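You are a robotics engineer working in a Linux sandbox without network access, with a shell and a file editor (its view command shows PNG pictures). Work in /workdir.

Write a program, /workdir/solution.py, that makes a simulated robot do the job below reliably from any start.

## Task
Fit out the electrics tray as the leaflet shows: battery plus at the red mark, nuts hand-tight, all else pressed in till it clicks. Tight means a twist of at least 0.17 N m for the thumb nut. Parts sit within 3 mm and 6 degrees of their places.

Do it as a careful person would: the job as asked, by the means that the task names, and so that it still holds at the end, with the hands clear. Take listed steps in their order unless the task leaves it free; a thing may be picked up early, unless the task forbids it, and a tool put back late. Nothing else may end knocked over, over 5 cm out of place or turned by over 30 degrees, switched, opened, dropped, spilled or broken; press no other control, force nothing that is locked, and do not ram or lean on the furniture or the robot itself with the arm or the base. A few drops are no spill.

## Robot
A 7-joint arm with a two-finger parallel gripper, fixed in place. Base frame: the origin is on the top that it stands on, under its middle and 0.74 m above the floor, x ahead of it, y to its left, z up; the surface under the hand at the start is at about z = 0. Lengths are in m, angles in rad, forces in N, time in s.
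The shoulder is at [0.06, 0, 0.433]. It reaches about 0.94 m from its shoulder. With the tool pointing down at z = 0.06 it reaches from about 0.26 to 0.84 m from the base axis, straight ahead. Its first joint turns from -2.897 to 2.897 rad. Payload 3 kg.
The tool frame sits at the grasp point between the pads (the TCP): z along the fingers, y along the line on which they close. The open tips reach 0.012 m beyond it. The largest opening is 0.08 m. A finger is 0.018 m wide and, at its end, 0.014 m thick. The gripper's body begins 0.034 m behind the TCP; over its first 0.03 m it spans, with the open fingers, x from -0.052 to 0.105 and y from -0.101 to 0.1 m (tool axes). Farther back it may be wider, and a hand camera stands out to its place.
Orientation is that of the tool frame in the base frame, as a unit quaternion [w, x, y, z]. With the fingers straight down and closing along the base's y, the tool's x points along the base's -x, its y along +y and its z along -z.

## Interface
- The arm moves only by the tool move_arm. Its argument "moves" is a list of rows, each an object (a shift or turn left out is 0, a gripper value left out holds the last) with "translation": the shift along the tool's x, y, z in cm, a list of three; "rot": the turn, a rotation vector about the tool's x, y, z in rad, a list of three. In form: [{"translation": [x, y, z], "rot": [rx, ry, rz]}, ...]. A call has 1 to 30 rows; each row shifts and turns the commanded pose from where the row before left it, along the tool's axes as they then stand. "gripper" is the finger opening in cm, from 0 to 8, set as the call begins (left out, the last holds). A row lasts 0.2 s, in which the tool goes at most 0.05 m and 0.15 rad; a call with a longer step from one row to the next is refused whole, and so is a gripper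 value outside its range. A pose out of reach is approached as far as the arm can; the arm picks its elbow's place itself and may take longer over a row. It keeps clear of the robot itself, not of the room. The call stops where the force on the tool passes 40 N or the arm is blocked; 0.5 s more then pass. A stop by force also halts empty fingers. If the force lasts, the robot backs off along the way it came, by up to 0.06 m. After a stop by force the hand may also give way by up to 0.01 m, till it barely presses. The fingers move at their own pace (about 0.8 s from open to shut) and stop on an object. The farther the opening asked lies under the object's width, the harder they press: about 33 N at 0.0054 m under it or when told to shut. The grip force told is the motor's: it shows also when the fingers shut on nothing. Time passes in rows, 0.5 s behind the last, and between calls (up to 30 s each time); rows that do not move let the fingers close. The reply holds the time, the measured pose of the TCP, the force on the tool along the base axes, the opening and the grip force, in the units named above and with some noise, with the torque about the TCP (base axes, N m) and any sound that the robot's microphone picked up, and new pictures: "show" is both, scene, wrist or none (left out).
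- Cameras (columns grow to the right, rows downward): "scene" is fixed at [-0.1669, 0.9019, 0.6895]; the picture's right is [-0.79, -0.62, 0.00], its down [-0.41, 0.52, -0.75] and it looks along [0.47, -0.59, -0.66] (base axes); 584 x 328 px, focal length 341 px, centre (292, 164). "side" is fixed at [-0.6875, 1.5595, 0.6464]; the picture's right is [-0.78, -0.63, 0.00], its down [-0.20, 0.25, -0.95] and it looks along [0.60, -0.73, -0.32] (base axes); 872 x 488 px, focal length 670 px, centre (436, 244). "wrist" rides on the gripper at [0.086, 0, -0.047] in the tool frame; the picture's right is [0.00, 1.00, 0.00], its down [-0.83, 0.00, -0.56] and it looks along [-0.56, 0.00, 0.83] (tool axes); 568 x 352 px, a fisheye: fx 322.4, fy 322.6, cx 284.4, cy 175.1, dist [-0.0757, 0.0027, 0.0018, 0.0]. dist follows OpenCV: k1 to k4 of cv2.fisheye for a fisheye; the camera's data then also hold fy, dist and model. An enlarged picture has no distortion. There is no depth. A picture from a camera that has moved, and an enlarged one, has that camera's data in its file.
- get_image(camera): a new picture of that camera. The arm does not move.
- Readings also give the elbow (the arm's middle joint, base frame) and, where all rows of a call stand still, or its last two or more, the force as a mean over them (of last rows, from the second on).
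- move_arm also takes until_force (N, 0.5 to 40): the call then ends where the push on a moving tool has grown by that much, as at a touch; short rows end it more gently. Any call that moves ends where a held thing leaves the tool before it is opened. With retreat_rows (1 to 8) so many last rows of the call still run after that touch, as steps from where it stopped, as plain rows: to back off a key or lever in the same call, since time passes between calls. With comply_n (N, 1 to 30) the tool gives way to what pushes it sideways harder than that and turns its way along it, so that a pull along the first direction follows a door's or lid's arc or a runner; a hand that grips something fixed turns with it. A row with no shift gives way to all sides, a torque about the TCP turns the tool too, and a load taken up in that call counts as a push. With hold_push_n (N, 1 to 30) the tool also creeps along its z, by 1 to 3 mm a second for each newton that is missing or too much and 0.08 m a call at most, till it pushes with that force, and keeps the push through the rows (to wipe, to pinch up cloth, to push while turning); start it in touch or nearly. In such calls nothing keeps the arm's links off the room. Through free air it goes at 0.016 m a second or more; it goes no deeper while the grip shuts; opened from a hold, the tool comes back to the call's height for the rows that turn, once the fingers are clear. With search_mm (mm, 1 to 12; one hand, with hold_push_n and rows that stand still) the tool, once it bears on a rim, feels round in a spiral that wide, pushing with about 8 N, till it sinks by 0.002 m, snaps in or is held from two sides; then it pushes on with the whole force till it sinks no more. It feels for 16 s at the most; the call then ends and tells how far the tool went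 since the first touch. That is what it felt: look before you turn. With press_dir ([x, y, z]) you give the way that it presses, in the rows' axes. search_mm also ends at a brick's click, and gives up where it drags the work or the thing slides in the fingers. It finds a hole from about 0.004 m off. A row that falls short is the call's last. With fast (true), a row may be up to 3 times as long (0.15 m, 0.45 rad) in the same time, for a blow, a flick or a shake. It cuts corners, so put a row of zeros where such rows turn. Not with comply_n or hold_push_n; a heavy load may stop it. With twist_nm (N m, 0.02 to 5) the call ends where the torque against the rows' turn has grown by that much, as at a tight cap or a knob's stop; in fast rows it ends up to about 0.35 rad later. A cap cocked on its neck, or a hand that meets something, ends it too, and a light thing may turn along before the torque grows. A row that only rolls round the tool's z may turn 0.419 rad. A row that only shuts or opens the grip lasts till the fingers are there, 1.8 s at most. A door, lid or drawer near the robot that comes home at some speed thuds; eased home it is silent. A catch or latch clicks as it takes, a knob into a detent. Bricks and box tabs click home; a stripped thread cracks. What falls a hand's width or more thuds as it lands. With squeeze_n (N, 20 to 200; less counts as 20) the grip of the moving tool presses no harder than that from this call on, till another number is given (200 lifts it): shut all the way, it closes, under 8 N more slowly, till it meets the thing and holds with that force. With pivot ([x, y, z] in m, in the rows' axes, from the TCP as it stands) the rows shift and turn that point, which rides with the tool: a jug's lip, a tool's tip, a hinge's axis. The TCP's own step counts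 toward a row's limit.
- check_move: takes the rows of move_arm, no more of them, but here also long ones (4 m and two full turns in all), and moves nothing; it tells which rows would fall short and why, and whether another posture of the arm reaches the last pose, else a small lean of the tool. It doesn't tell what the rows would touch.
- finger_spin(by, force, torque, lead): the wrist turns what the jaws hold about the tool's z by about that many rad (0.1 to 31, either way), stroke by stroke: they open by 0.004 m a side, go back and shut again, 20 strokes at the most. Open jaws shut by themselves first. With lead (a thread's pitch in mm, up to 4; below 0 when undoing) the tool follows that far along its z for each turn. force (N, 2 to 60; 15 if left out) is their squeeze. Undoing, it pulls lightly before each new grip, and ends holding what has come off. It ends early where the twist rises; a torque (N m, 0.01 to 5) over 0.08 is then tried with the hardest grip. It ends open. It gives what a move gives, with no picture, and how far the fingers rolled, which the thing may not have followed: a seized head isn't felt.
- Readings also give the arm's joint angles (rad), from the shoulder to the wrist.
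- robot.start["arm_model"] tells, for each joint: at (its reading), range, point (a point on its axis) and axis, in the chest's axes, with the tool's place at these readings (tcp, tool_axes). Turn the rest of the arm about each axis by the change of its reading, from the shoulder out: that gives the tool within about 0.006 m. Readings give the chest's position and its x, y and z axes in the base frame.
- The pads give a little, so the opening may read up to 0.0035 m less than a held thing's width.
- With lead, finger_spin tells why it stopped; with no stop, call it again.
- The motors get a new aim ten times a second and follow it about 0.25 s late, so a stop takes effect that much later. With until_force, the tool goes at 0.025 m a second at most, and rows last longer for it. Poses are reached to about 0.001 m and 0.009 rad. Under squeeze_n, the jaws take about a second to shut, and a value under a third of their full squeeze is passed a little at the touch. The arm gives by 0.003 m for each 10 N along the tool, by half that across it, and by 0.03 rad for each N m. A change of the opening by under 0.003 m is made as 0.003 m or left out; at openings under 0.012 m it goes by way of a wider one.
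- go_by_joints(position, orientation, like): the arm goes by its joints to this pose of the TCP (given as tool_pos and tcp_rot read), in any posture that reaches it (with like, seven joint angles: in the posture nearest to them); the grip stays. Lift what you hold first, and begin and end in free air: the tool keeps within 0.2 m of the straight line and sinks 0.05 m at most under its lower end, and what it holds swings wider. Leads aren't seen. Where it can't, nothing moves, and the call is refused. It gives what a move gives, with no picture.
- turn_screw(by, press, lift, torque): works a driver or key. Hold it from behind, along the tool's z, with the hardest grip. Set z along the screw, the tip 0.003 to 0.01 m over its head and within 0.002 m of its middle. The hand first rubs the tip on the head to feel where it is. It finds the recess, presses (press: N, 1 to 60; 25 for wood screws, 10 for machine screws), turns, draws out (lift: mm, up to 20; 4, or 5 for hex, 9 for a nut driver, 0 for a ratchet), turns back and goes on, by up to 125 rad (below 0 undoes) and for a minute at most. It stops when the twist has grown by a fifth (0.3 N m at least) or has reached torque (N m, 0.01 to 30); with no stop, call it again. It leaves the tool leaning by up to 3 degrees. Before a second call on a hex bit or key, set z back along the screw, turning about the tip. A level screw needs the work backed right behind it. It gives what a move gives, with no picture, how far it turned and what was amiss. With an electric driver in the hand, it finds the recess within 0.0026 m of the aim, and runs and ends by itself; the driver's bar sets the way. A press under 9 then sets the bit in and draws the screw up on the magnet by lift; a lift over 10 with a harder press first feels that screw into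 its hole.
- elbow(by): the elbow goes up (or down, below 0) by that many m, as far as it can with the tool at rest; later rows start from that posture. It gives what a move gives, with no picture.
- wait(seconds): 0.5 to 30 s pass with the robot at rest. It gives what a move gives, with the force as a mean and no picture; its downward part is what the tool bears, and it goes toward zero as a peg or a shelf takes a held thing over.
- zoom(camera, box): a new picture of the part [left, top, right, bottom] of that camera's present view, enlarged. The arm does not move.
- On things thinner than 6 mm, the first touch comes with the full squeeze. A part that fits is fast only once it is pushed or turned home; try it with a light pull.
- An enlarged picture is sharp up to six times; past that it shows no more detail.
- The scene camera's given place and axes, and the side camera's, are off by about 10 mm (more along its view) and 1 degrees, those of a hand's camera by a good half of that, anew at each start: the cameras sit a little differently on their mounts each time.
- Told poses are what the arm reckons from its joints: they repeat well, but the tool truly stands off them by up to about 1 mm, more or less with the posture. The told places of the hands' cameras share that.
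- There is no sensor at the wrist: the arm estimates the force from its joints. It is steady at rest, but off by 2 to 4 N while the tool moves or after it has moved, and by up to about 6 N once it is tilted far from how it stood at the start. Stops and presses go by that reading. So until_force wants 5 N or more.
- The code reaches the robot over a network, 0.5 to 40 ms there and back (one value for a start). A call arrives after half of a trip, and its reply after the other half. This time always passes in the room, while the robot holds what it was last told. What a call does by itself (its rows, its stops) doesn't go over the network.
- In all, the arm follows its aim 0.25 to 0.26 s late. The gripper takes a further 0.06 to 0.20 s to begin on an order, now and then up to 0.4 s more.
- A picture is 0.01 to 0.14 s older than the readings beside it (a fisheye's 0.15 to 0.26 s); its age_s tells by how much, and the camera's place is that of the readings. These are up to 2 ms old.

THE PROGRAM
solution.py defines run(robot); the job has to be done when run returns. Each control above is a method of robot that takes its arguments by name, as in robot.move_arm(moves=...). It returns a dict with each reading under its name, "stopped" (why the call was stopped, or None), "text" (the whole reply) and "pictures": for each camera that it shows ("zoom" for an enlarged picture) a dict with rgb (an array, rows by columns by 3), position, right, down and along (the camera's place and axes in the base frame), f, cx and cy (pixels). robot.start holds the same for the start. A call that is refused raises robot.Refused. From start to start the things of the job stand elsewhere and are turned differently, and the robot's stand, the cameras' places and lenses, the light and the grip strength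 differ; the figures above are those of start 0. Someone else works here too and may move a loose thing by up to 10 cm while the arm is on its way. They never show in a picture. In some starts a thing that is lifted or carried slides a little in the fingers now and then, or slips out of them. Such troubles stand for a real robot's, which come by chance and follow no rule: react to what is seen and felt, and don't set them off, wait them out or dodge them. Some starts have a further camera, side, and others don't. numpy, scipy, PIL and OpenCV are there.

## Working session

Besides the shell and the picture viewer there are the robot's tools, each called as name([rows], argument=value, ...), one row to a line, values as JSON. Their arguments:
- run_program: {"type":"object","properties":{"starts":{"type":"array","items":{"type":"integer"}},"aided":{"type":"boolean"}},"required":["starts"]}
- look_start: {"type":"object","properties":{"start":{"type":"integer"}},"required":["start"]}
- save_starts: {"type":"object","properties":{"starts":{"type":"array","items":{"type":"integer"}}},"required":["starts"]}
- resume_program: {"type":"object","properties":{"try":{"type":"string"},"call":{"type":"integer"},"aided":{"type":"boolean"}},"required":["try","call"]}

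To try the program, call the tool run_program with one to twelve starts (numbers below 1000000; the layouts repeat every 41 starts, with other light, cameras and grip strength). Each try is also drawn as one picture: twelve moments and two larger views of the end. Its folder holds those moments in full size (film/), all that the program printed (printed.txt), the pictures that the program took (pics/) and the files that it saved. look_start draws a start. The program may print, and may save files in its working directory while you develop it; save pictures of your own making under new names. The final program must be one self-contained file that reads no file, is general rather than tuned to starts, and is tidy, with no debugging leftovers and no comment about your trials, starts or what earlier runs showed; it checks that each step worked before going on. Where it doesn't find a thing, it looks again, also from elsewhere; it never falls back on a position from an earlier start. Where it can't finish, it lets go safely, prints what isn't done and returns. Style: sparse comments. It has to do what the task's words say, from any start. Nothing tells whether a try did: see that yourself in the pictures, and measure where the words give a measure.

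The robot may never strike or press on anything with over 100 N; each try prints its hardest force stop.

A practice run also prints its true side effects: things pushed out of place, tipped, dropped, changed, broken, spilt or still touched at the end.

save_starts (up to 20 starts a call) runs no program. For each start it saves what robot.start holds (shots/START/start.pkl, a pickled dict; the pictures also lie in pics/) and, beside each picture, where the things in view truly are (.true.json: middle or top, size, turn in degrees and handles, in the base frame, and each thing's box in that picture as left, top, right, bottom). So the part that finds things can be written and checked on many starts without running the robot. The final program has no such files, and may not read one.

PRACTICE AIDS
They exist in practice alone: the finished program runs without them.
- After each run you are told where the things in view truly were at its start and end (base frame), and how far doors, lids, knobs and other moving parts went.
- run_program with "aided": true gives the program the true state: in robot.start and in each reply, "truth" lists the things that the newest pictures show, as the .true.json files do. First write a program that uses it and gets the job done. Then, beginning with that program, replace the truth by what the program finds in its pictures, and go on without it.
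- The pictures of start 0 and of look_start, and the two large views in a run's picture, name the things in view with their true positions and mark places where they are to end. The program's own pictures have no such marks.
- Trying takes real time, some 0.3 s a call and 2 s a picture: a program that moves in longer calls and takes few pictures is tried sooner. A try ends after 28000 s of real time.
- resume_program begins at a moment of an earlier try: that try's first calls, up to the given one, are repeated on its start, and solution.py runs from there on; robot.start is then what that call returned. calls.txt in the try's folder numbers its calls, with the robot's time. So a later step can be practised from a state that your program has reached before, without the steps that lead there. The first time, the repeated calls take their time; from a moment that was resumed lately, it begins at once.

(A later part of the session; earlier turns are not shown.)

```bash
cd /workdir; cat dev/phys.py; cat src/40_bench.py src/45_parts.py
```

```text
# my own rigid-body model of the bench (measured geometry), with ideal perception, to exercise recovery
from sim import *
import mujoco, io, contextlib, traceback
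class Done(Exception): pass
def quat(R): x,y,z,w=Rotation.from_matrix(R).as_quat(); return np.array([w,x,y,z])
def fmt(v): return ' '.join('%.6f'%x for x in v)
def geoms(B,extra=''): return ''.join('<geom type="box" pos="%s" quat="%s" size="%s" %s/>'%(fmt(T[:3,3]/1e3),fmt(quat(T[:3,:3])),fmt(h/1e3),extra) for T,h in zip(B.T,B.h))
FUSE_GEO=Boxes.block(4.8,19,(7,19))+Boxes.block(1,5.3,(0,7.5),0,-4.7)+Boxes.block(1,5.3,(0,7.5),0,4.7)
class Phys(Mock):
    def build(s,F,mu=0.35):
        s.F=F; s.B=F.nominal
        fg=fingers(0,0); side=lambda k: Boxes(fg.T[k::2],fg.h[k::2])
        H='contype="2" conaffinity="1" friction="1.1 0.005 0.0001" mass="0.001"'
        x='<mujoco><option timestep="0.001" integrator="implicitfast" cone="elliptic" impratio="5"><flag sleep="enable"/></option><default><geom friction="%f 0.001 0.0001" solref="0.003 1" solimp="0.98 0.998 0.0005"/></default><worldbody>'%mu
        x+=geoms(GROUND+FITTINGS+F.scenery,'contype="1" conaffinity="3"')
        for p in F.parts:
            fuse=p.kind in FUSES.values()
            x+='<body pos="%s" quat="%s"><freejoint/>%s</body>'%(fmt(p.T[:3,3]/1e3+[0,0,1e-4]),fmt(quat(p.T[:3,:3])),geoms(FUSE_GEO if fuse else p.kind.boxes,'contype="1" conaffinity="3" density="%d"'%(3000 if fuse else 900)))
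        x+='<body name="h" gravcomp="1" sleep="never"><inertial pos="0 0 0" mass="1" diaginertia=".004 .004 .004"/>'+''.join('<joint type="slide" axis="%s" name="s%d"/>'%(fmt(EYE[i]),i) for i in range(3))
        x+='<body name="w" gravcomp="1"><inertial pos="0 0 0" mass=".1" diaginertia=".004 .004 .004"/>'+''.join('<joint axis="%s" name="r%d"/>'%(fmt(EYE[i]),i) for i in range(3))+geoms(HAND,H)
        for k in (0,1): x+='<body gravcomp="1"><inertial pos="0 0 0" mass=".1" diaginertia="1e-4 1e-4 1e-4"/><joint type="slide" axis="0 %d 0" name="f%d" damping="550" range="0 .04"/>%s</body>'%(2*k-1,k,geoms(side(k),H))
        x+='</body></body></worldbody><equality><joint joint1="f0" joint2="f1" solref="0.003 1" solimp=".99 .99"/></equality><actuator>'
        x+=''.join('<position joint="s%d" kp="5000" kv="140"/>'%i for i in range(3))+''.join('<position joint="r%d" kp="33" kv=".7"/>'%i for i in range(3))+''.join('<position joint="f%d" kp="12000" forcerange="-33 33"/>'%i for i in range(2))+'</actuator></mujoco>'
        s.m=mujoco.MjModel.from_xml_string(x); s.d=mujoco.MjData(s.m); s.n=7*len(F.parts); s.nv=6*len(F.parts); s.wid=s.m.body('w').id
        s.d.qpos[-2:]=s.d.ctrl[-2:]=0.04; s.peak=0; s.put(s.B@s.J.forward(s.q))
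    def step(s,t): mujoco.mj_step(s.m,s.d,int(round(t/0.001)))
    def tool(s): q=s.d.qpos[s.n:]; return pose(q[:3]*1e3,s.R0@Rotation.from_euler('XYZ',q[3:6]).as_matrix())
    def part(s,i): q=s.d.qpos[7*i:7*i+7]; return pose(q[:3]*1e3,Rotation.from_quat(q[[4,5,6,3]]).as_matrix())
    def setpart(s,i,T,v=np.zeros(6)): s.d.qpos[7*i:7*i+7]=np.r_[T[:3,3]/1e3,quat(T[:3,:3])]; s.d.qvel[6*i:6*i+6]=v+1e-9
    def aimat(s,T): s.goal=T; s.d.ctrl[:6]=np.r_[T[:3,3]/1e3,Rotation.from_matrix(s.R0.T@T[:3,:3]).as_euler('XYZ')]
    def put(s,T):
        if s.F.held: i=s.F.parts.index(s.F.held); s.d.qpos[-1]>0.0004 and s.setpart(i,T@inv(s.tool())@s.part(i))
        s.R0=T[:3,:3]; s.m.body_quat[s.wid]=quat(s.R0); s.m.body_sameframe[s.wid]=0; s.d.qpos[s.n:s.n+6]=np.r_[T[:3,3]/1e3,0,0,0]; s.d.qvel[s.nv:]=0; s.aimat(T); s.step(0.02)
    def force(s): return s.d.qfrc_constraint[s.nv:s.nv+3].copy()
    def reply(s,stopped=None,text=''):
        r=Mock.reply(s)
        if hasattr(s,'m'):
            T=inv(s.B)@s.tool(); r.update(tcp_rot=quat(T[:3,:3]),tool_pos=T[:3,3]/1e3,grip_width=max(s.d.qpos[-2:].sum(),0),ft_force=s.force()@s.B[:3,:3],stopped=stopped,text=text)
        return r
    def go_by_joints(s,position,orientation,like):
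        s.q=np.array(like); s.put(s.B@pose(np.array(position)*1e3,Rotation.from_quat(np.roll(orientation,-1)).as_matrix())); return s.reply()
    def move_arm(s,moves,gripper=None,until_force=None,hold_push_n=None,press_dir=None,search_mm=None):
        if gripper is not None:
            s.d.ctrl[-2:]=gripper/200-(0.003 if gripper==0 else 0)
            for _ in range(20):
                s.step(0.05)
                if abs(s.d.qvel[-1])<0.002: break
            s.step(0.05)
        f0=s.force(); stopped=None; text=''; way=s.goal[:3,:3]@(press_dir if press_dir is not None else UP)
        for m in moves:
            t,r=np.array(m.get('translation',[0,0,0]))*10.,np.array(m.get('rot',[0.,0,0]))
            q=s.J.follow(s.q,inv(s.B)@s.goal@pose(t,spin(r)))
            if q is None or s.J.slack(q)<0: text='fell short'; break
            s.q=q; n=int(max(2,norm(t)/(0.3 if until_force else 1),norm(r)/0.01,20*bool(hold_push_n))); dp=s.goal[:3,:3]@t/n; dR=spin(r/n)
            for _ in range(n):
                f=s.force(); creep=way*np.clip(hold_push_n+f@way,-8,8)*0.02 if hold_push_n else 0
                s.aimat(pose(s.goal[:3,3]+dp+creep,s.goal[:3,:3]@dR)); s.step(0.01); f=s.force(); s.peak=max(s.peak,norm(f))
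                if norm(f)>40 or (until_force and -(f-f0)@unit(dp)>until_force): stopped='force'; break
            if stopped: s.aimat(pose(s.tool()[:3,3],s.goal[:3,:3])); break
        s.step(0.08)
        if hold_push_n: s.aimat(pose(s.tool()[:3,3],s.goal[:3,:3])); s.step(0.05)
        return s.reply(stopped,text)
class TF(Fitter):
    def truth(self,p): return self.robot.part(self.parts.index(p))
    def noisy(self,p):
        self.robot.step(0.15); T=self.truth(p); flat=level_with(p.kind,T)[1]<0.04
        return moved(T,self.rng.normal(size=6)*([.3,.3,.05,0,0,.015] if flat else [.4,.4,.4,.03,.03,.03]),p.kind.centre)
    def look(self,*a,**k): return None
    def play(self,v): return 0
    def travel(self,T,q): self.arm.swing(q,T)
    def inspect(self,p):
        for o in self.parts:
            if o is not p and o.T is not None and not o.seat and difference(o.kind,o.T,self.truth(o))>1.5: self.note(o,self.truth(o),o.sure)
        self.note(p,self.noisy(p),True); self.inspected=p
        if p.T[2,3]<-20: raise Done('FELL')
    def hunt(self,p): self.note(p,self.noisy(p),False)
    def sighted(self,p,views=None,lifts=None):
        T=self.noisy(p)
        if difference(p.kind,T,p.T)<3.5 and abs(T[2,:3]-p.T[2,:3]).max()<0.2: self.note(p,pose(T[:3,3],T[:3,:3]),True)
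        else: p.sure=False
        return p.sure
    def in_hand(self,view,p,loose=False): return inv(moved(self.truth(p),self.rng.normal(size=6)*[.25,.25,.25,.01,.01,.01],p.kind.centre))@self.arm.T,1
    def insert(self,end,seat):
        if self.line_up(end,seat) is None: return False
        p=self.held
        if p is self.target: raise Done('ok')
        self.robot.setpart(self.parts.index(p),seat.T); self.held=None; self.load=Boxes(); p.T=seat.T; p.seat=seat; seat.part=p; self.arm.grip(30); self.trace.append('(helper seated)'); return True
    def press(self,p,seat): raise Done('ok')
    def say(self,t): self.trace.append(t)
    def pick(self,plan):
        g=plan.goal; self.picks+=1
        self.say('%s%s%sw%.0f>%s:%.0f'%('' if plan.part is self.target else '[%s]'%plan.part.kind.name[:4],'' if plan.flush else '~',deg(plan.P),plan.width,type(g).__name__[:4] if g else 'floor',plan.cost))
        r=Fitter.pick(self,plan)
        if not r: self.say('(replan)'); self.picks-=1
        return r
    def push(self,plan):
        self.say('%s%s%s%s:%.0f'%('' if plan.part is self.target else '[%s]'%plan.part.kind.name[:4],'drag' if getattr(plan,'turn',None) is not None else 'push',deg(plan.P),plan.push[:2].round().astype(int),plan.cost)); Fitter.push(self,plan)
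    def slide(self,plan):
        M=plan.path[-1]@inv(plan.path[0]); m=plan.part.kind.middle(plan.part.T)
        self.say('%sdrag%s%s%s%+.0f:%.0f'%('' if plan.part is self.target else '[%s]'%plan.part.kind.name[:4],deg(plan.P),'o'*int(plan.width>0),(carry(M,[m])[0]-m)[:2].round().astype(int),np.degrees(spin_of(M[:3,:3])[2]),plan.cost)); Fitter.slide(self,plan)
    def pry(self,t): self.say('pry'); Fitter.pry(self,t)
    def advance(self,seat):
        if time.process_time()-self.t0>self.budget: raise Done('TIME')
        if sum(t.startswith('!no way') for t in self.trace)>2: raise Done('NOWAY')
        try: Fitter.advance(self,seat)
        except Trouble as e: self.say('!'+' '.join(str(e).replace('the ','').split()[:4]).replace('there is ','')); raise
LEAF=pickle.load(open('leaf.pkl','rb'))
def world(st,seed,seated=0,mu=0.35,keep=False):
    R=Phys(st if os.path.exists('/workdir/shots/%d'%st) else 0); F=TF(R); F.set_board(board_of(st)); F.furnish(Boxes(*LEAF[st])); F.rng=np.random.default_rng(seed); F.trace=[]; F.picks=0; F.budget=float(os.environ.get('BUDGET',70))
    for p,d in zip(F.parts,pickle.load(open('det_%d.pkl'%st,'rb'))): p.T=d[1]; p.sure=False
    F.parts=[p for p in F.parts if p.T is not None]
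    for k,seat in enumerate(F.steps[0][:seated+1]):
        p=next(p for p in F.parts if p.kind is seat.kind and not p.seat)
        if k<seated: p.T,p.seat,seat.part=seat.T,seat,p
    F.target,F.goal_seat=p,seat
    R.q=np.array([0,-.4,0,2.2,0,1.1,0]); R.build(F,mu); R.step(0.3); F.arm.read(R.reply()); F.arm.aim=F.arm.told
    for o in F.parts:
        if not o.seat: o.T=F.truth(o)
    return F
def drop(F,xy=None):
    g=F.rng; u=g.random(); i=F.parts.index(F.target)
    if xy is None: xy=g.uniform((-135,-85),(120,90)) if u<0.55 else g.uniform((160,-40),(350,150)) if u<0.88 else g.uniform((-420,-250),(440,240))
    F.robot.setpart(i,F.target.kind.placed(Rotation.random(random_state=g).as_matrix(),np.r_[xy,75]),np.r_[g.normal(size=2)*0.1,0,g.normal(size=3)*8]); F.robot.step(1.2)
    F.note(F.target,F.noisy(F.target),False)
def play_out(F):
    F.t0=time.process_time(); res='STUCK'
    try:
        with contextlib.redirect_stdout(io.StringIO()):
            for _ in range(3): F.fill(F.goal_seat)
    except Done as e: res=str(e)
    except Exception: res='CRASH '+traceback.format_exc()[-400:]
    return res
LAYS=[s for s in range(41) if s not in(2,8,39,16)]
def scenario(seed):
    g=np.random.default_rng(seed); F=world(int(g.choice(LAYS)),seed,int(g.integers(6))); F.st=None; drop(F); return F
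def desc(F): T=F.truth(F.target); return '%s n%.2f z%.2f'%(F.target.kind.middle(T).round().astype(int),abs(T[2,0]),T[2,2])
if __name__=='__main__':
    seeds=range(*map(int,sys.argv[1].split(':'))) if ':' in sys.argv[1] else map(int,sys.argv[1].split(','))
    for seed in seeds:
        F=scenario(seed); d=desc(F); p=F.target
        if os.environ.get('HARD') and (abs(p.T[2,0])>0.99 and F.around(p).distance(p.kind.middle(p.T)).min()>30 or p.T[2,3]<-20): continue
        res=play_out(F); print(seed,res,d,'%.0fs'%(time.process_time()-F.t0),'picks',F.picks,'F%.0f'%F.robot.peak,' '.join(F.trace[:14]),'' if res=='ok' else '-> '+desc(F),flush=True)
# ---------------------------------------------------------------- the bench

BOARD_TOP, PLATE_TOP = 9.0, 25.0
FUSE_SOCKETS = [(-108 + 20 * i, -48, 12.1, 26.1, 35) for i in range(6)]
SOCKETS = FUSE_SOCKETS + [(-100, 4, 37.2, 31.2, 40.6), (-35, 4, 37.2, 31.2, 40.6),
                          (95, -40, 29.1, 29.1, 37), (95, 58, 37.1, 21.1, 37)]
ROUND_SOCKET = (30, 4, 36, 40.5)
STUDS = [(-115, 67), (25, 67)]
STUD_TOP = 131.0
LABELS = [(x, -77, 16.5, 12.6) for x, *_ in FUSE_SOCKETS] + [(-120, 42, 22.4, 22.4)]
HOLDERS = ([(180 + 31 * i, -10, 13.8, 28, 18.2) for i in range(6)]
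           + [(190, 50, 39.8, 33.8, 22.7), (255, 50, 39.8, 33.8, 22.7), (205, 115, 39.8, 23.8, 17), (300, 115, 32, 32, 17)])
ROUND_HOLDER = (320, 50, 38, 22.7)
RESTS = [(x, 40, 5.7, 30, 15.5) for x in (-310, -220)]
POCKETS = ([(*holder[:4], BOARD_TOP) for holder in HOLDERS[6:]] + [(*socket[:4], PLATE_TOP) for socket in SOCKETS[6:]]
           + [(*ROUND_HOLDER[:3], 0, BOARD_TOP), (*ROUND_SOCKET[:3], 0, PLATE_TOP)])
RAIL = (0, 156, 719.5, 7.7, 19.4)


def walls(x, y, w, d, top, foot, thick=3.0):
    boxes = Boxes()
    for s in (-0.5, 0.5):
        boxes += Boxes.block(thick, d, (foot, top), x + s * (w - thick), y)
        boxes += Boxes.block(w, thick, (foot, top), x, y + s * (d - thick))
    return boxes


def round_wall(x, y, d, top, foot):
    R = rot(2, around(12))
    return Boxes(pose(R[:, :, 0] * (d / 2 - 1.5) + (x, y, (top + foot) / 2), R), [(1.5, d / 7.5, (top - foot) / 2)] * 12)


GROUND = (Boxes.span((-570, 600), (-355, 445), (-40, 0))
          + Boxes.span((-360, 360), (-110, 160), (-5, BOARD_TOP))
          + Boxes.block(290, 200, (0, 18)) + Boxes.block(280, 190, (0, PLATE_TOP)))
NESTS = sum([walls(*s, PLATE_TOP) for s in SOCKETS] + [walls(*h, BOARD_TOP) for h in HOLDERS]
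            + [Boxes.block(6, 30, (PLATE_TOP, 33), -58 + s, -48) for s in (-61, 61)]
            + [Boxes.block(w, d, (0, top), x, y) for x, y, w, d, top in RESTS + [RAIL]],
            walls(-45, 58, 122, 47, 49, PLATE_TOP)
            + round_wall(*ROUND_SOCKET, PLATE_TOP) + round_wall(*ROUND_HOLDER, BOARD_TOP))
FITTINGS = sum([Boxes.block(6, 6, (PLATE_TOP, STUD_TOP), *s) for s in STUDS], NESTS)
ROOM = Boxes.span((-900, 900), (440, 600), (0, 1500)) + Boxes.span((600, 1100), (-360, 440), (0, 130))
LEAN = rot(0, -0.524)
LEAFLET = Boxes.span((-213, 213), (0, 60), (-4, 310)).at(pose(R=LEAN))
LEAFLET_ANYWHERE = Boxes.span((-350, 350), (-55, 60), (-4, 320)).at(pose((0, 229, 0), LEAN))
STAND = (Boxes.span((-260, 148), (-135, 220), (66, 102)) + Boxes.drum(220, (98, 250), 40, 0)
         + Boxes.drum(170, (250, 520), 60, 0) + Boxes.block(90, 90, (66, 1200), -170, 170))


def tray_shape(step):
    shape = Shape(step)
    for x, y, w, d, top in SOCKETS:
        shape.box(w, d, (PLATE_TOP, top), x, y)
    x, y, d, top = ROUND_SOCKET
    shape.turned([(d, PLATE_TOP), (d, top)], x, y)
    for x, y, w, d in LABELS:
        shape.patch(w, d, (x, y, PLATE_TOP))
    return shape


def bench_shape():
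    shape = tray_shape(6).box(719.5, 269.3, (0, BOARD_TOP), 0, 25.2, toned=False)
    for x, y, w, d, top in HOLDERS[:-1] + RESTS + [RAIL, (0, 0, 289.7, 199.7, 17.9)]:
        shape.box(w, d, (BOARD_TOP, top), x, y, toned=False)
    return shape


TRAY, ROUGH_TRAY, BENCH = tray_shape(4), tray_shape(9), bench_shape()
TRAY_MIDDLE = np.array([-10, -10, 30.0])
TRAY_CORNERS = np.array(list(itertools.product((-140, 130), (-95, 80), [30.0])))


def white_balance(views):
    bare = np.r_[grid(range(20, 66, 4), range(-85, -35, 4), [PLATE_TOP]), grid(range(60, 130, 4), range(-10, 20, 4), [PLATE_TOP])]
    grey = np.median([np.median(sample(view.rgb, view.project(bare)[:, None])[:, 0], 0) for view in views], 0)
    return (grey[1] / grey).astype(np.float32)


def tray_candidates(view, count=2):
    """Likely poses of the tray in a view from high above, best first."""
    grain = 4.0
    centre = view.on_level(np.array(view.rgb.shape[1::-1]) / 2, 20)[0]
    xs, ys = centre[0] + steps(700, grain), centre[1] + steps(700, grain)
    rgb, valid = view.plan(xs, ys, 30)
    image = tone(rgb.astype(np.float32), 'bright')
    image[~valid] = np.median(image[valid])
    image = cv2.GaussianBlur(image, (0, 0), 1.0)
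    model = np.ones((440, 440), np.float32)
    model[120:320, 75:365] = 0
    x, y, d, _ = ROUND_SOCKET
    cv2.circle(model, (220 + x, 220 + y), 17, 1.6, 3)
    for level, thickness, marks in ((1.6, 3, SOCKETS), (1.3, -1, LABELS)):
        for x, y, w, d, *_ in marks:
            a, b = (np.round(220 + np.array([x, y]) + s * np.array([w - 2, d - 2]) / 2).astype(int) for s in (-1, 1))
            cv2.rectangle(model, tuple(a.tolist()), tuple(b.tolist()), level, thickness)
    model = cv2.GaussianBlur(model, (0, 0), grain)
    X, Y = np.meshgrid(*[steps(184, grain)] * 2)
    found = []
    for yaw in around(120):
        uv = np.stack([X, Y], -1) @ rot(2, yaw)[:2, :2]
        mask = (abs(uv) < (157, 110)).all(-1)
        template = sample(model, uv + 220)
        template = ((template - template[mask].mean()) * mask).astype(np.float32)
        mask = mask.astype(np.float32)
        total, squares = (cv2.matchTemplate(v, mask, cv2.TM_CCORR) for v in (image, image ** 2))
        spread = np.sqrt(np.maximum(squares - total ** 2 / mask.sum(), 0.03 * mask.sum()))
        score = cv2.matchTemplate(image, template, cv2.TM_CCORR) / spread / np.linalg.norm(template)
        i, j = np.unravel_index(score.argmax(), score.shape)
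        found.append((score[i, j], pose((xs[j + len(X) // 2], ys[i + len(X) // 2], 0), rot(2, yaw))))
    best = []
    for score, T in sorted(found, key=lambda item: -item[0]):
        if all(abs(T - other)[:3, :3].max() > 0.3 for _, other in best):
            best.append((score, T))
    return [T for _, T in best[:count]]


def tray_in(view, T, reach=21, blockers=Boxes()):
    """The tray's pose near T in one view, and the share of its edges that the picture confirms."""
    centre = carry(T, [TRAY_MIDDLE])[0]
    patch = Patch(view, centre, 170, 'bright', 0.5, blockers)
    sight = unit(centre - view.eye)
    for slack, far, turn in ((3, reach, 0.06), (1.5, 3, 0.015)):
        poses = np.array([moved(T, np.r_[sight * depth, 0, 0, yaw], TRAY_MIDDLE)
                          for yaw in steps(turn, slack / 150) for depth in steps(far * 0.8, 2 * slack)])
        shifts = grid(steps(far, slack), steps(far, slack), [0])
        scores = patch.sweep(ROUGH_TRAY, poses, shifts, slack)
        i, j = np.unravel_index(scores.argmax(), scores.shape)
        T = shifted(poses[i], shifts[j])
    T = fit(TRAY, [patch], T, [8, 8, 8, 0.02, 0.02, 0.02], (2.5, 1.5, 1, 0.6), TRAY_MIDDLE)
    good, due = support(TRAY, [patch], T)
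    return T, good / max(due, 300)




def leaflet_in(views):
    """The room that the leaflet takes up, by its foot and its sides."""
    shape, foot, side, normal = Shape(8), 210 * EYE[0], 130 * LEAN[:, 2], -LEAN[:, 1]
    for a, b, out in ((-foot, foot, -LEAN[:, 2]), (foot, foot + side, EYE[0]), (-foot, side - foot, -EYE[0])):
        shape.edge(a, b, normal, normal, out, shape.FLAT, True)
    patches = [Patch(view, view.middle, 600, 'bright', 1.0) for view in views]
    poses, shifts = pose((0, 215, 0), rot(2, steps(0.16, 0.02))), grid(steps(160, 4), steps(52, 4), [0])
    scores = sum(patch.sweep(shape, poses, shifts, 4) for patch in patches)
    i, j = np.unravel_index(scores.argmax(), scores.shape)
    T = fit(shape, patches, shifted(poses[i], shifts[j]), [4, 4, 1, 1e-5, 1e-5, 0.02], (5, 3, 2))
    good, due = support(shape, patches, T)
    return LEAFLET.at(T) if good > max(0.55 * due, 150) else LEAFLET_ANYWHERE
# ---------------------------------------------------------------- the parts

def fuse_shape(shape):
    shape.box(4.55, 19.05, (6.8, 18.5))
    for y in (-4.7, 4.7):
        shape.box(1, 5.3, (-0.25, 6.8), 0, y, toned=False, weight=1.5)
    return shape


def relay_shape(shape):
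    shape.box(30, 24, (11, 38), fillet=0.6)
    for x, y in grid((-8, 8), (-7, 7)):
        shape.box(6.3, 0.8, (0, 11), x, y, toned=False, weight=0.7)
    return shape.strokes((-9, 0, 38), (9, 0, 38), EYE[1], UP, 8, 45)


def flasher_shape(shape):
    shape.turned([(28.2, 11), (28.2, 40), (24.2, 42)])
    for x, y in grid((-5.3, 5.3), (-7, 7)):
        shape.box(6, 0.8, (0, 11), x, y, toned=False)
    return shape


def regulator_shape(shape):
    shape.box(22, 22, (0, 14), fillet=0.6).box(41.5, 41.5, (14, 26.6), toned=False, faces=False)
    for x in steps(20, 6.65):
        first, inner = len(shape.p), abs(x) < 19
        shape.box(2.1, 41.5, (26.6, 37.8), x, toned=False, weight=0.35 if inner else 0.8, faces=False)
        shape.kind[first:] = shape.MARK if inner else shape.CREASE
    return shape


def ignition_shape(shape):
    return shape.box(51.8, 22.2, (14, 54), fillet=1.5).box(30, 14, (0, 14), toned=False, fillet=0.6)


def battery_shape(shape):
    shape.box(113, 38, (0, 85), fillet=1.5)
    for x in (-40, 40):
        shape.ring(16, 85.5, x, -9, weight=2).turned([(8, 85.5), (8, 93)], x, -9)
    shape.face(rot(2, around(6))[:, :, 0] * 6.2 + (-40, -9, 85.5), UP, 2000, False)
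    return shape


def bar_shape(shape):
    shape.box(158, 14, (0, 4)).box(48, 14, (4, 12))
    for x, (z, facing) in itertools.product((-70, 70), ((0, -1), (4, 1))):
        shape.ring(7.5, z, x, 0, facing, weight=2)
    return shape


def nut_shape(shape):
    return shape.turned([(21, 0), (21, 3), (24.5, 3), (24.5, 15)]).ring(7, 15).ring(7, 0, facing=-1)


def cap_shape(shape):
    shape.circle(7.8, 10, 0, 0, (1, 0), (1, 0), shape.MARK, False)
    return shape.turned([(15.6, 0), (15.6, 13.7), (13.6, 15)]).ring(9, 0, facing=-1, weight=2)


def cover_shape(shape):
    return shape.box(132, 34, (0, 22.6))


def sphere_points(n):
    z, a = 1 - (2 * np.arange(n) + 1) / n, np.arange(n) * PI * (3 - np.sqrt(5))
    return rot(2, a) @ rot(1, np.arccos(z))


class Kind:
    """A sort of part. Its fold tells how many turns about its z axis look alike; 0 is round."""

    def __init__(self, name, colour, build, boxes, fold=2, sides=(0, PI / 2), accent='grey'):
        self.name, self.colour, self.accent, self.boxes, self.fold = name, colour, accent, boxes, fold
        self.corners = boxes.corners()
        self.centre = boxes.T[0, :3, 3]
        self.core = boxes.h[0]
        self.round = len(boxes.h) >= 4
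        if self.round:
            self.core = self.core[[0, 0, 2]]
            rings = boxes.T[::4, 2, 3, None] + np.outer(boxes.h[::4, 2], (-1, 1))
            self.corners = np.concatenate([rot(2, around(24))[:, :, 0] * r + UP * z
                                           for r, zs in zip(boxes.h[::4, 0], rings) for z in zs])
        self.top = self.centre[2] + self.core[2]
        self.flip = pose(2 * self.centre, rot(0, PI))
        self.radius = norm(self.corners - self.centre).max()
        self.slack = np.clip(self.radius / 8, 2, 4)
        girth = 0.8 * np.sort(boxes.h[0])[1]
        self.shape = build(Shape(np.clip(self.radius / 9, 2, 4), girth))
        self.rough = build(Shape(np.clip(self.radius / 3.2, 4, 12), girth))
        self.rests = np.array([EYE, rot(0, PI)] + [rot(0, PI / 2) @ rot(2, side) for side in sides])
        turns = around(4 * int(1.2 * self.radius / self.slack + 1))
        self.rolls = turns[:len(turns) // fold if fold else 1]
        self.resting = np.concatenate([rot(2, self.rolls if i < 2 else turns) @ R for i, R in enumerate(self.rests)])
        self.heights = -self.lowest(self.placed(self.resting, np.zeros(3)))

    def leaning(self):
        rolls = around(24)[:24 // self.fold if self.fold else 1]
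        return (sphere_points(150)[:, None] @ rot(2, rolls)).reshape(-1, 3, 3)

    def placed(self, R, middle):
        return pose(middle - R @ self.centre, R)

    def middle(self, T):
        return carry(T, [self.centre])[..., 0, :]

    def span(self, line):
        """The part's ends along a line in its frame; the bar is spanned lengthwise at its block."""
        reach = self.corners[:8 if self is BAR and abs(line[0]) > 0.9 else None] @ line
        return np.array([reach.min(), reach.max()])

    def lowest(self, T):
        return carry(T, self.corners)[..., 2].min(-1)


FUSE_BOXES = Boxes.block(5, 19, (7, 19)) + Boxes.block(1, 15, (0, 7))
FUSES = {amps: Kind('%d A fuse' % amps, colour, fuse_shape, FUSE_BOXES)
         for amps, colour in ((5, 'orange'), (10, 'red'), (15, 'blue'), (20, 'yellow'), (30, 'green'))}
RELAY = Kind('relay', 'black', relay_shape, Boxes.block(30, 24, (11, 38)) + Boxes.block(23, 1, (0, 11), 0, -7)
             + Boxes.block(23, 1, (0, 11), 0, 7))
FLASHER = Kind('flasher', 'orange', flasher_shape, Boxes.drum(28, (11, 42)) + Boxes.drum(19, (0, 11)),
               sides=around(8)[:4])
REGULATOR = Kind('regulator', 'grey', regulator_shape, Boxes.block(42, 42, (14, 38)) + Boxes.block(22, 22, (0, 14)))
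IGNITION = Kind('ignition unit', 'blue', ignition_shape, Boxes.block(52, 22, (14, 54)) + Boxes.block(30, 14, (0, 14)))
BATTERY = Kind('battery', 'grey', battery_shape, Boxes.block(113, 38, (0, 85)) + Boxes.block(8, 8, (85, 94), -40, -9)
               + Boxes.block(8, 8, (85, 94), 40, -9), 1, around(4), 'red')
BAR = Kind('bar', 'brass', bar_shape, Boxes.block(48, 14, (0, 12)) + Boxes.block(158, 14, (0, 4)), sides=[0])
NUT = Kind('thumb nut', 'brass', nut_shape, Boxes.drum(24.5, (3, 15)) + Boxes.drum(21, (0, 3)), 0, [0])
RED_CAP, BLACK_CAP = (Kind(name + ' cap', colour, cap_shape, Boxes.drum(16, (0, 15)), 0, [0])
                      for name, colour in (('red', 'red'), ('black', 'black')))
COVER = Kind('fuse cover', 'grey', cover_shape, Boxes.block(132, 34, (0, 23)), sides=[0])
```

```bash
cd /workdir; cat src/20_arm.py src/70_lookout.py
```

```text
# ---------------------------------------------------------------- the arm

TIP = 12.0
GIVE = np.array([0.15, 0.15, 0.3])
HAND = (Boxes.span((-21, 21), (-102, 102), (-70, -35))
        + Boxes.span((-31, 31), (-102, 102), (-118, -70))
        + Boxes.span((-46, 46), (-46, 46), (-165, -112))
        + Boxes.span((-54.5, -20), (-22, 22), (-87, -48.7))
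        + Boxes(pose((92.5, 0, -69), rot(1, -0.598)), (13.5, 16, 12.8))
        + Boxes(pose((55, 0, -90), rot(1, -0.45)), (36, 14, 11)))


def fingers(shut, opening):
    """The room that the fingers take up between two openings; the tips come first."""
    a, b = shut / 2, opening / 2
    boxes = Boxes()
    for x, inner, outer, z in ((9, 0, 14, (-9, TIP)), (10, 2, 21, (-20, -9)), (10.5, 4, 27, (-36, -20))):
        for side in (-1, 1):
            boxes += Boxes.span((-x, x), (side * (a + inner), side * (b + outer)), z)
    return boxes


def tool(yaw, tilt=0.0):
    """Fingers down; a positive tilt lifts the camera."""
    return rot(2, yaw) @ rot(1, tilt) @ DOWN


class Joints:
    UPPER = np.array([82.5, 0, 316])
    FORE = np.array([-82.5, 0, 384])
    WRIST = np.array([-88.0, 0, 207])

    def __init__(self, start):
        self.lo, self.hi = np.transpose(start['arm_model']['range'])
        self.shoulder = np.array(start['chest position']) * 1000 + (60, 0, 0)

    def chain(self, q):
        q = np.moveaxis(np.asarray(q, float), -1, 0)
        R3 = rot(2, q[0]) @ rot(1, q[1]) @ rot(2, q[2])
        R4 = R3 @ rot(1, q[3])
        R6 = R4 @ rot(2, q[4]) @ rot(1, q[5])
        elbow = self.shoulder + R3 @ self.UPPER
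        wrist = elbow + R4 @ self.FORE
        return elbow, wrist, R4, R6, pose(wrist + R6 @ self.WRIST, R6 @ rot(2, q[6]))

    def forward(self, q):
        return self.chain(q)[-1]

    def balls(self, q):
        """Spheres round the forearm and the wrist."""
        elbow, wrist, R4, R6, _ = self.chain(q)
        centres = [elbow] + [wrist - R4[..., 2] * d for d in (300, 220, 150, 80)]
        centres += [wrist + R6 @ v for v in ((0, -45, 0), (0, 45, 0), (-88, 0, 0), (-88, 0, -35))]
        return np.stack(centres, -2), np.array([85, 70, 68, 78, 88, 60, 60, 55, 50])

    def postures(self, T):
        """All joint settings that reach T, sampled along the last joint."""
        q7 = np.linspace(self.lo[6], self.hi[6], 360)
        R6 = T[:3, :3] @ rot(2, -q7)
        v = T[:3, 3] - R6 @ self.WRIST - self.shoulder
        a, b = norm(self.UPPER), norm(self.FORE)
        with np.errstate(invalid='ignore'):
            q4 = np.arccos(((v * v).sum(1) - a * a - b * b) / (2 * a * b))
            q4 += np.arccos(self.UPPER @ self.FORE / a / b)
            w = rot(1, -q4) @ self.UPPER + self.FORE
            v6 = np.einsum('nji,nj->ni', R6, v)
            q5 = np.arcsin(-v6[:, 1] / w[:, 0])
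        q5 = np.stack([q5, np.sign(q5) * PI - q5])
        q6 = (np.arctan2(w[:, 0] * np.cos(q5), w[:, 2]) - np.arctan2(v6[:, 0], v6[:, 2]) + 2) % (2 * PI) - 2
        R3 = R6 @ rot(1, -q6) @ rot(2, -q5) @ rot(1, -q4)
        k = np.array([1, -1])[:, None, None]
        q = np.stack(np.broadcast_arrays(
            np.arctan2(k * R3[..., 1, 2], k * R3[..., 0, 2]), k * np.arccos(np.clip(R3[..., 2, 2], -1, 1)),
            np.arctan2(k * R3[..., 2, 1], -k * R3[..., 2, 0]), q4, q5, q6, q7), -1).reshape(-1, 7)
        return q[self.slack(q) > 0.04]

    def slack(self, q):
        return np.minimum(q - self.lo, self.hi - q).min(-1)

    def strain(self, q):
        tight = np.maximum(0.25 - np.minimum(q - self.lo, self.hi - q), 0)
        return (0.3 * q[..., 2] ** 2 + (np.sin(q[..., 1]) * np.sin(q[..., 2])) ** 2 + 0.06 * q[..., 4] ** 2
                + 20 * (tight ** 2).sum(-1) + 4 * np.maximum(0.8 - q[..., 3], 0))

    def follow(self, q, T):
        """The posture that the arm slides into from q on a short straight way to T."""
        q = np.array(q, float)
        for _ in range(25):
            F = self.forward(q + np.r_[np.zeros((1, 7)), 1e-4 * np.eye(7)])
            F = np.r_[F, T[None]]
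            d = np.c_[(F[1:, :3, 3] - F[0, :3, 3]) / 300, spin_of(F[1:, :3, :3] @ F[0, :3, :3].T)]
            J, error = d[:7].T / 1e-4, d[7]
            if norm(error) < 3e-4:
                return q
            step = J.T @ np.linalg.solve(J @ J.T + 1e-4 * np.eye(6), error)
            q += step * min(1, 0.2 / abs(step).max())
        return None


class Arm:
    """The robot's controls, with poses in the board's frame."""

    def __init__(self, robot):
        self.robot = robot
        self.joints = Joints(robot.start)
        self.base = np.eye(4)
        self.sounds = []
        self.read(robot.start)
        self.aim = self.told

    @property
    def clicked(self):
        return any('snap' in sound or 'click' in sound for sound in self.sounds)

    def read(self, reply):
        w, x, y, z = reply['tcp_rot']
        self.told = pose(np.array(reply['tool_pos']) * 1000, Rotation.from_quat([x, y, z, w]).as_matrix())
        self.q = np.array(reply['joint angles'])
        self.width = reply['grip_width'] * 1000
        self.force = np.array(reply['ft_force'])
        self.torque = reply['wrist_torque'][2]
        self.text = reply['text']
        self.stopped = bool(reply['stopped']) or 'commanded pose' in self.text
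        if self.stopped:
            self.aim = self.told
        self.sounds += [line[6:] for line in self.text.split('\n') if line.startswith('heard:')]

    @property
    def T(self):
        return self.base @ self.told

    @property
    def goal(self):
        return self.base @ self.aim

    def rows(self, T, step, turn=0.14):
        move = inv(self.goal) @ T
        twist = spin_of(move[:3, :3])
        n = int(max(1, np.ceil(norm(move[:3, 3]) / step), np.ceil(norm(twist) / turn)))
        return [{'translation': (spin(-twist * i / n) @ move[:3, 3] / n / 10).tolist(),
                 'rot': (twist / n).tolist()} for i in range(n)]

    def line(self, T, step=40.0, **options):
        """Moves straight to T and tells whether it got there without a stop."""
        rows = self.rows(T, step)
        for first in range(0, len(rows), 30):
            self.read(self.robot.move_arm(moves=rows[first:first + 30], **options))
            if self.stopped or 'fell short' in self.text:
                self.aim = self.told
                return False
        self.aim = inv(self.base) @ T
        if 'hold_push_n' in options or norm(self.aim[:3, 3] - self.told[:3, 3]) > 14:
            self.aim = self.told
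            return False
        R = self.told[:3, :3]
        held_to = shifted(self.told, -R @ (self.force @ R * GIVE))
        if norm(held_to[:3, 3] - self.aim[:3, 3]) > 3:  # near its own body the robot cuts a move short unasked
            self.aim = held_to
        return True

    def nudge(self, by, step=40.0, **options):
        return self.line(shifted(self.goal, by), step, **options)

    def feel(self, T, force=6.0, step=1.5):
        """Moves to T till something is in the way; returns how far it is left short."""
        for _ in range(4):
            before = self.T[:3, 3]
            if self.line(T, step, until_force=force):
                return 0.0
            short = norm(T[:3, 3] - self.T[:3, 3])
            if short < 2.5 or norm(self.T[:3, 3] - before) < 1.2 or not self.stopped:
                break
        return short

    def approach(self, T, way, gap):
        """Comes to gap short of T in stages that take out the arm's own error; returns the pose to aim for."""
        bias = np.zeros(6)
        for far in gap + np.array([6, 3.5, 1.5, 0]):
            if self.feel(moved(shifted(T, way * far), bias), 7, 4) > 1.5:
                return None
            miss = T[:3, 3] - self.T[:3, 3]
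            miss = np.r_[miss - way * (miss @ way), spin_of(T[:3, :3] @ self.T[:3, :3].T)]
            if norm(miss[:3]) < 0.35 and norm(miss[3:]) < 0.006:
                break
            bias += 0.8 * miss
        return moved(T, bias)

    def rub(self, path):
        """Follows a way given by poses while pressing down."""
        rows = [{'translation': (move[:3, 3] / 10).tolist(), 'rot': spin_of(move[:3, :3]).tolist()}
                for move in inv(path[:-1]) @ path[1:] if abs(move - np.eye(4)).max() > 1e-6]
        self.read(self.robot.move_arm(moves=[{}] * 3 + rows, hold_push_n=7, press_dir=(-self.T[2, :3]).tolist()))
        self.aim = self.told

    def grip(self, opening):
        self.read(self.robot.move_arm(moves=[{}], gripper=float(np.clip(opening, 0, 80)) / 10))

    def twirl(self, angle):
        """Screws down what is between the fingers; returns how far they rolled and whether it turned hard."""
        reply = self.robot.finger_spin(by=angle, force=60, torque=0.25, lead=1)
        self.read(reply)
        self.aim = self.told
        return reply['fingers rolled'], 'the twist at the wrist rose' in self.text or 'too hard' in self.text

    def twist(self):
        """The torque that the shut fingers meet as they roll on a little further."""
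        opening, torques = self.width, []
        self.line(self.goal @ pose(R=rot(2, -0.4)))
        self.grip(0)
        for _ in range(10):
            self.line(self.goal @ pose(R=rot(2, 0.04)))
            torques.append(self.torque)
        self.grip(opening)
        return np.median(torques[1:])

    def rest(self, seconds=0.5):
        self.read(self.robot.wait(seconds=seconds))

    def swing(self, q, T=None):
        """Goes by the joints; tells whether the robot took that way."""
        target = self.joints.forward(q) if T is None else inv(self.base) @ T
        x, y, z, w = Rotation.from_matrix(target[:3, :3]).as_quat().tolist()
        try:
            self.read(self.robot.go_by_joints(position=(target[:3, 3] / 1000).tolist(), orientation=[w, x, y, z],
                                              like=np.asarray(q).tolist()))
        except self.robot.Refused:
            return False
        self.aim = target
        if self.stopped or norm(target[:3, 3] - self.told[:3, 3]) > 6:
            self.aim = self.told
            raise Trouble('the arm was stopped on its way')
        return True




# ---------------------------------------------------------------- keeping track of the parts

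STOCK = ([BATTERY, COVER, IGNITION, FLASHER, REGULATOR, RELAY, RELAY, BAR, NUT, NUT, RED_CAP, BLACK_CAP]
         + [FUSES[amps] for amps in (30, 15, 10, 10, 20, 5)])
ANYWHERE = Boxes.span((-500, 500), (-200, 230), (0, 115))


def difference(kind, A, B):
    """How far apart two poses of a part put its corners."""
    return norm(carry(A, kind.corners)[:, None] - carry(B, kind.corners)).min(1).max()


def slot_poses(kind, T):
    """The ways in which a fuse may lean, if it stands in a slot."""
    for x, y, foot, _ in SLOTS if kind in FUSES.values() and T[2, 2] > 0.8 else ():
        if norm(kind.middle(T)[:2] - (x, y)) < 6:
            poses = pose((x, y, 7), rot(1, steps(1, 1 / 3) * (0.45 if foot == PLATE_TOP else 0.28))) @ pose(-7 * UP)
            return shifted(poses, np.outer(foot - kind.lowest(poses), UP))
    return []


class Lookout(Planner):
    def __init__(self, robot):
        super().__init__(robot)
        self.parts = [Part(kind) for kind in STOCK]
        self.inspected = None
        self.surveys = 0

    def look(self, points, grain=0.3):
        """A view of the points; the arm's frame is set right by it."""
        self.arm.base = self.nominal
        view = self.shoot(points, grain)
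        self.arm.base = self.relate(view, self.boxes() + self.load.at(self.arm.T)) @ self.nominal
        slip = (carry(self.arm.base @ inv(self.nominal), [view.middle])[0] - view.middle) * (1, 1, 0)
        self.nominal = shifted(self.nominal, 0.5 * slip * (norm(slip) > 1.8))
        return view

    def look_from(self, bearing, centre, distance, points, grain=0.3):
        try:
            self.travel(*self.viewpoint(centre, distance, bearing))
        except Trouble:
            return []
        return [self.look(points, grain)]

    def bearings(self):
        present = np.arctan2(self.arm.T[1, 0], self.arm.T[0, 0])
        roomy = 1 if self.arm.q[6] > -0.8 else -1
        return present + roomy * np.array([0, 2.1, 4.2, 1.0])

    def note(self, part, T, sure):
        """The clear cover looks alike from both sides, so it is taken to lie as it did before."""
        if part.kind is COVER and T[:3, 2] @ (UP if part.T is None else part.T[:3, 2]) < 0:
            T = T @ COVER.flip
        part.T, part.last, part.sure = T, part.kind.middle(T), sure

    def seek(self, part, views, region):
        """Searches the views for a part; a pose is offered only once till a close look has confirmed it."""
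        find = search(part.kind, views, region, self.scenery + self.boxes() + part.mirages)
        if find and find.share > 0.42:
            self.note(part, find.T, find.share > 0.72 and find.resting and part.kind is not NUT)
            part.mirages += part.kind.boxes.at(find.T)

    def take_stock(self, views):
        for view in views:
            self.relate(view, self.boxes())
        for part in self.parts:
            if part.T is None:
                self.seek(part, views, TABLE)

    def survey_anew(self):
        self.loose, self.arm.base = ANYWHERE, self.nominal
        self.surveys += 1
        try:
            self.take_stock(self.survey(0.7 * (-1) ** self.surveys))
        finally:
            self.loose = Boxes()

    def hunt(self, part):
        """Looks for a lost part round its last place, then everywhere."""
        if part.last is not None:
            x, y, _ = centre = part.last * (1, 1, 0) + 20 * UP
            part.last, views = None, []
            self.loose = Boxes.block(260, 260, (0, 30 + 2 * part.kind.radius), x, y)
            for bearing in self.bearings():
                if len(views) < 2:
                    views += self.look_from(bearing, centre, 300, centre + CORNERS * (140, 140, 0), 0.45)
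            self.loose = Boxes()
            self.seek(part, views, (x - 135, x + 135, y - 135, min(y + 135, 260)))
        if part.T is None:
            self.survey_anew()
        if part.T is None:
            part.mirages = Boxes()
            raise Trouble('the %s was not found' % part.kind.name)

    def patches(self, part, views):
        kind = part.kind
        return patches_round(kind, views, kind.middle(part.T), kind.radius + 6, self.scenery + FITTINGS + self.boxes(part))

    def locate(self, part, views):
        """The part near the place where it is thought to be."""
        kind, known, patches = part.kind, self.scenery + self.boxes(part), self.patches(part, views)
        if not patches:
            return None
        best = best_of(kind, [refine(kind, patches, T, True, 2.5, 0.3) for T in slot_poses(kind, part.T)], known)
        if best and best.share > 0.62:
            return best
        x, y, _ = centre = kind.middle(part.T)
        far = 14 + kind.radius
        best = settle(kind, patches, part.T)
        for enough, attempt in ((0.85, lambda: search_near(kind, views, centre, 14, known)),
                                (0.72, lambda: search_by_colour(kind, views, (x - far, x + far, y - far, y + far), known))):
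            if best.share < enough:
                best = max(best, attempt() or best, key=lambda find: find.score)
        if kind is NUT:
            best = max(best, settle(kind, patches, best.T @ kind.flip), key=lambda find: find.score)
        return best

    def inspect(self, part):
        """Looks closely at a part from several sides; one that is not there counts as lost."""
        kind, centre, views, find = part.kind, part.kind.middle(part.T), [], None
        points = centre + CORNERS * (kind.radius + 22) * (1, 1, 0.5)
        for bearing in self.bearings():
            views += self.look_from(bearing, centre, 130 + 1.7 * kind.radius, points, 0.3 + kind.radius / 600)
            if len(views) > 1:
                find = self.locate(part, views)
                if len(views) > 2 or not find or not 0.4 < find.share < 0.7:
                    break
        if not find or find.share < 0.5:
            part.T, part.sure = None, False
            return
        self.note(part, find.T, True)
        self.inspected, part.mirages = part, Boxes()
        for other in self.parts:
            if other is not part and other.T is not None and not other.seat:
                patches = other.kind.boxes.at(other.T).distance(centre).min() < kind.radius + 25 and self.patches(other, views)
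                find = patches and settle(other.kind, patches, other.T)
                if find and find.share > 0.65:
                    self.note(other, find.T, other.sure)

    def glance(self, part, also=()):
        points = part.kind.middle(part.T) + CORNERS * (part.kind.radius + 20) * (1, 1, 0.4)
        return self.look(np.r_[points, np.reshape(also, (-1, 3))], 0.3 + part.kind.radius / 400)

    def sighted(self, part, views=None, lifts=(0,)):
        """Tells whether the part lies as thought, by a look from where the hand is; small shifts are taken over."""
        kind = part.kind
        patches = self.patches(part, views or [self.glance(part)])
        find = patches and max((refine(kind, patches, shifted(part.T, UP * lift), True, rise=0.05) for lift in lifts),
                               key=lambda find: find.score)
        if find and not find.hidden and find.share > 0.55 and difference(kind, find.T, part.T) < 4 + kind.radius / 20:
            self.note(part, find.T, True)
        else:
            part.sure = part is self.inspected and (not find or find.hidden or find.share > 0.38)
        return part.sure

    def seams(self):
        shape = Shape(1)
        for side in (-1, 1):
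            start = np.array([9, side * (self.arm.width / 2 + 9.3), -2])
            shape.edge(start, start + 10 * UP, EYE[0], EYE[0], -side * EYE[1], shape.FLAT, True)
        return shape

    def play(self, view):
        """How far the pair of fingers stands off the tool's middle, by the seams behind their pads."""
        seams, hand = self.seams(), self.arm.T
        patch = Patch(view, hand[:3, 3], self.arm.width / 2 + 25, 'bright', 0.15)
        patch.blockers = Boxes()
        off, = align(seams, [patch], lambda x: [inv(view.T) @ hand @ pose(EYE[1] * x)], [1.5], (2, 1.2, 0.7))
        good, due = support(seams, [patch], hand @ pose(EYE[1] * off))
        return np.clip(off, -1.3, 1.3) * (good > max(0.65 * due, 6))

    def in_hand(self, view, part, loose=False):
        """The grip on a held part, which may have slid or turned, and how well the view bears it out."""
        kind, hand, held = part.kind, self.arm.T, inv(part.G)
        size = np.clip(kind.radius / 11.5, 1, 2.3)
        pads = fingers(self.arm.width - 1.2, self.arm.width).at(hand)
        patch = Patch(view, kind.middle(hand @ held), kind.radius + 12 * size, kind.colour, 0.15 * size, pads, kind.accent)
        to_camera = inv(view.T) @ hand
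        sight = unit((kind.middle(held) - inv(to_camera)[:3, 3]) * (1, 0, 1))
        axes = np.array([sight, EYE[1], np.cross(sight, EYE[1])])

        def attempt(start, reaches=(1.5, 1, 0.6, 0.4)):
            def place(x):
                return moved(start, np.r_[x[:3] @ axes, x[3:]], kind.centre)

            spread = (0.8, 0.8, 0.8, 0.02, 0.04, 0.02)
            found = place(align(kind.shape, [patch], lambda x: [to_camera @ place(x)], spread, np.sqrt(size) * np.array(reaches)))
            counts = support(kind.shape, [patch], hand @ found), snugness(kind.shape, patch, hand @ found, 0.15 * size)
            slide, turn = norm(kind.middle(found) - kind.middle(held)), norm(spin_of(found[:3, :3] @ held[:3, :3].T))
            return (sum(good / max(due, 1.5 * kind.radius) for good, due in counts)
                    - min(0.04 * slide / size, 0.2) - (0.45 if loose else 1.2) * turn), found

        def best_of_moves(origin, moves):
            return max((attempt(moved(origin, move, kind.centre)) for move in moves), key=lambda item: item[0])

        slides = [(x, 0, 0) for x in steps(7, 2.3) if x] + [(0, 0, z) for z in np.arange(-3, 8, 1.5)]
        turns = steps(0.3, 0.15) if loose else [0]
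        found = best_of_moves(held, [np.r_[size * np.array(slide), 0, turn, 0] for slide in slides for turn in turns])[1]
        score, found = best_of_moves(found, [(0, y, 0, 0, turn, 0) for y in steps(1.3, 1.3) for turn in steps(0.12, 0.12)])
        return (inv(found) if score > 0.55 else part.G), score
```

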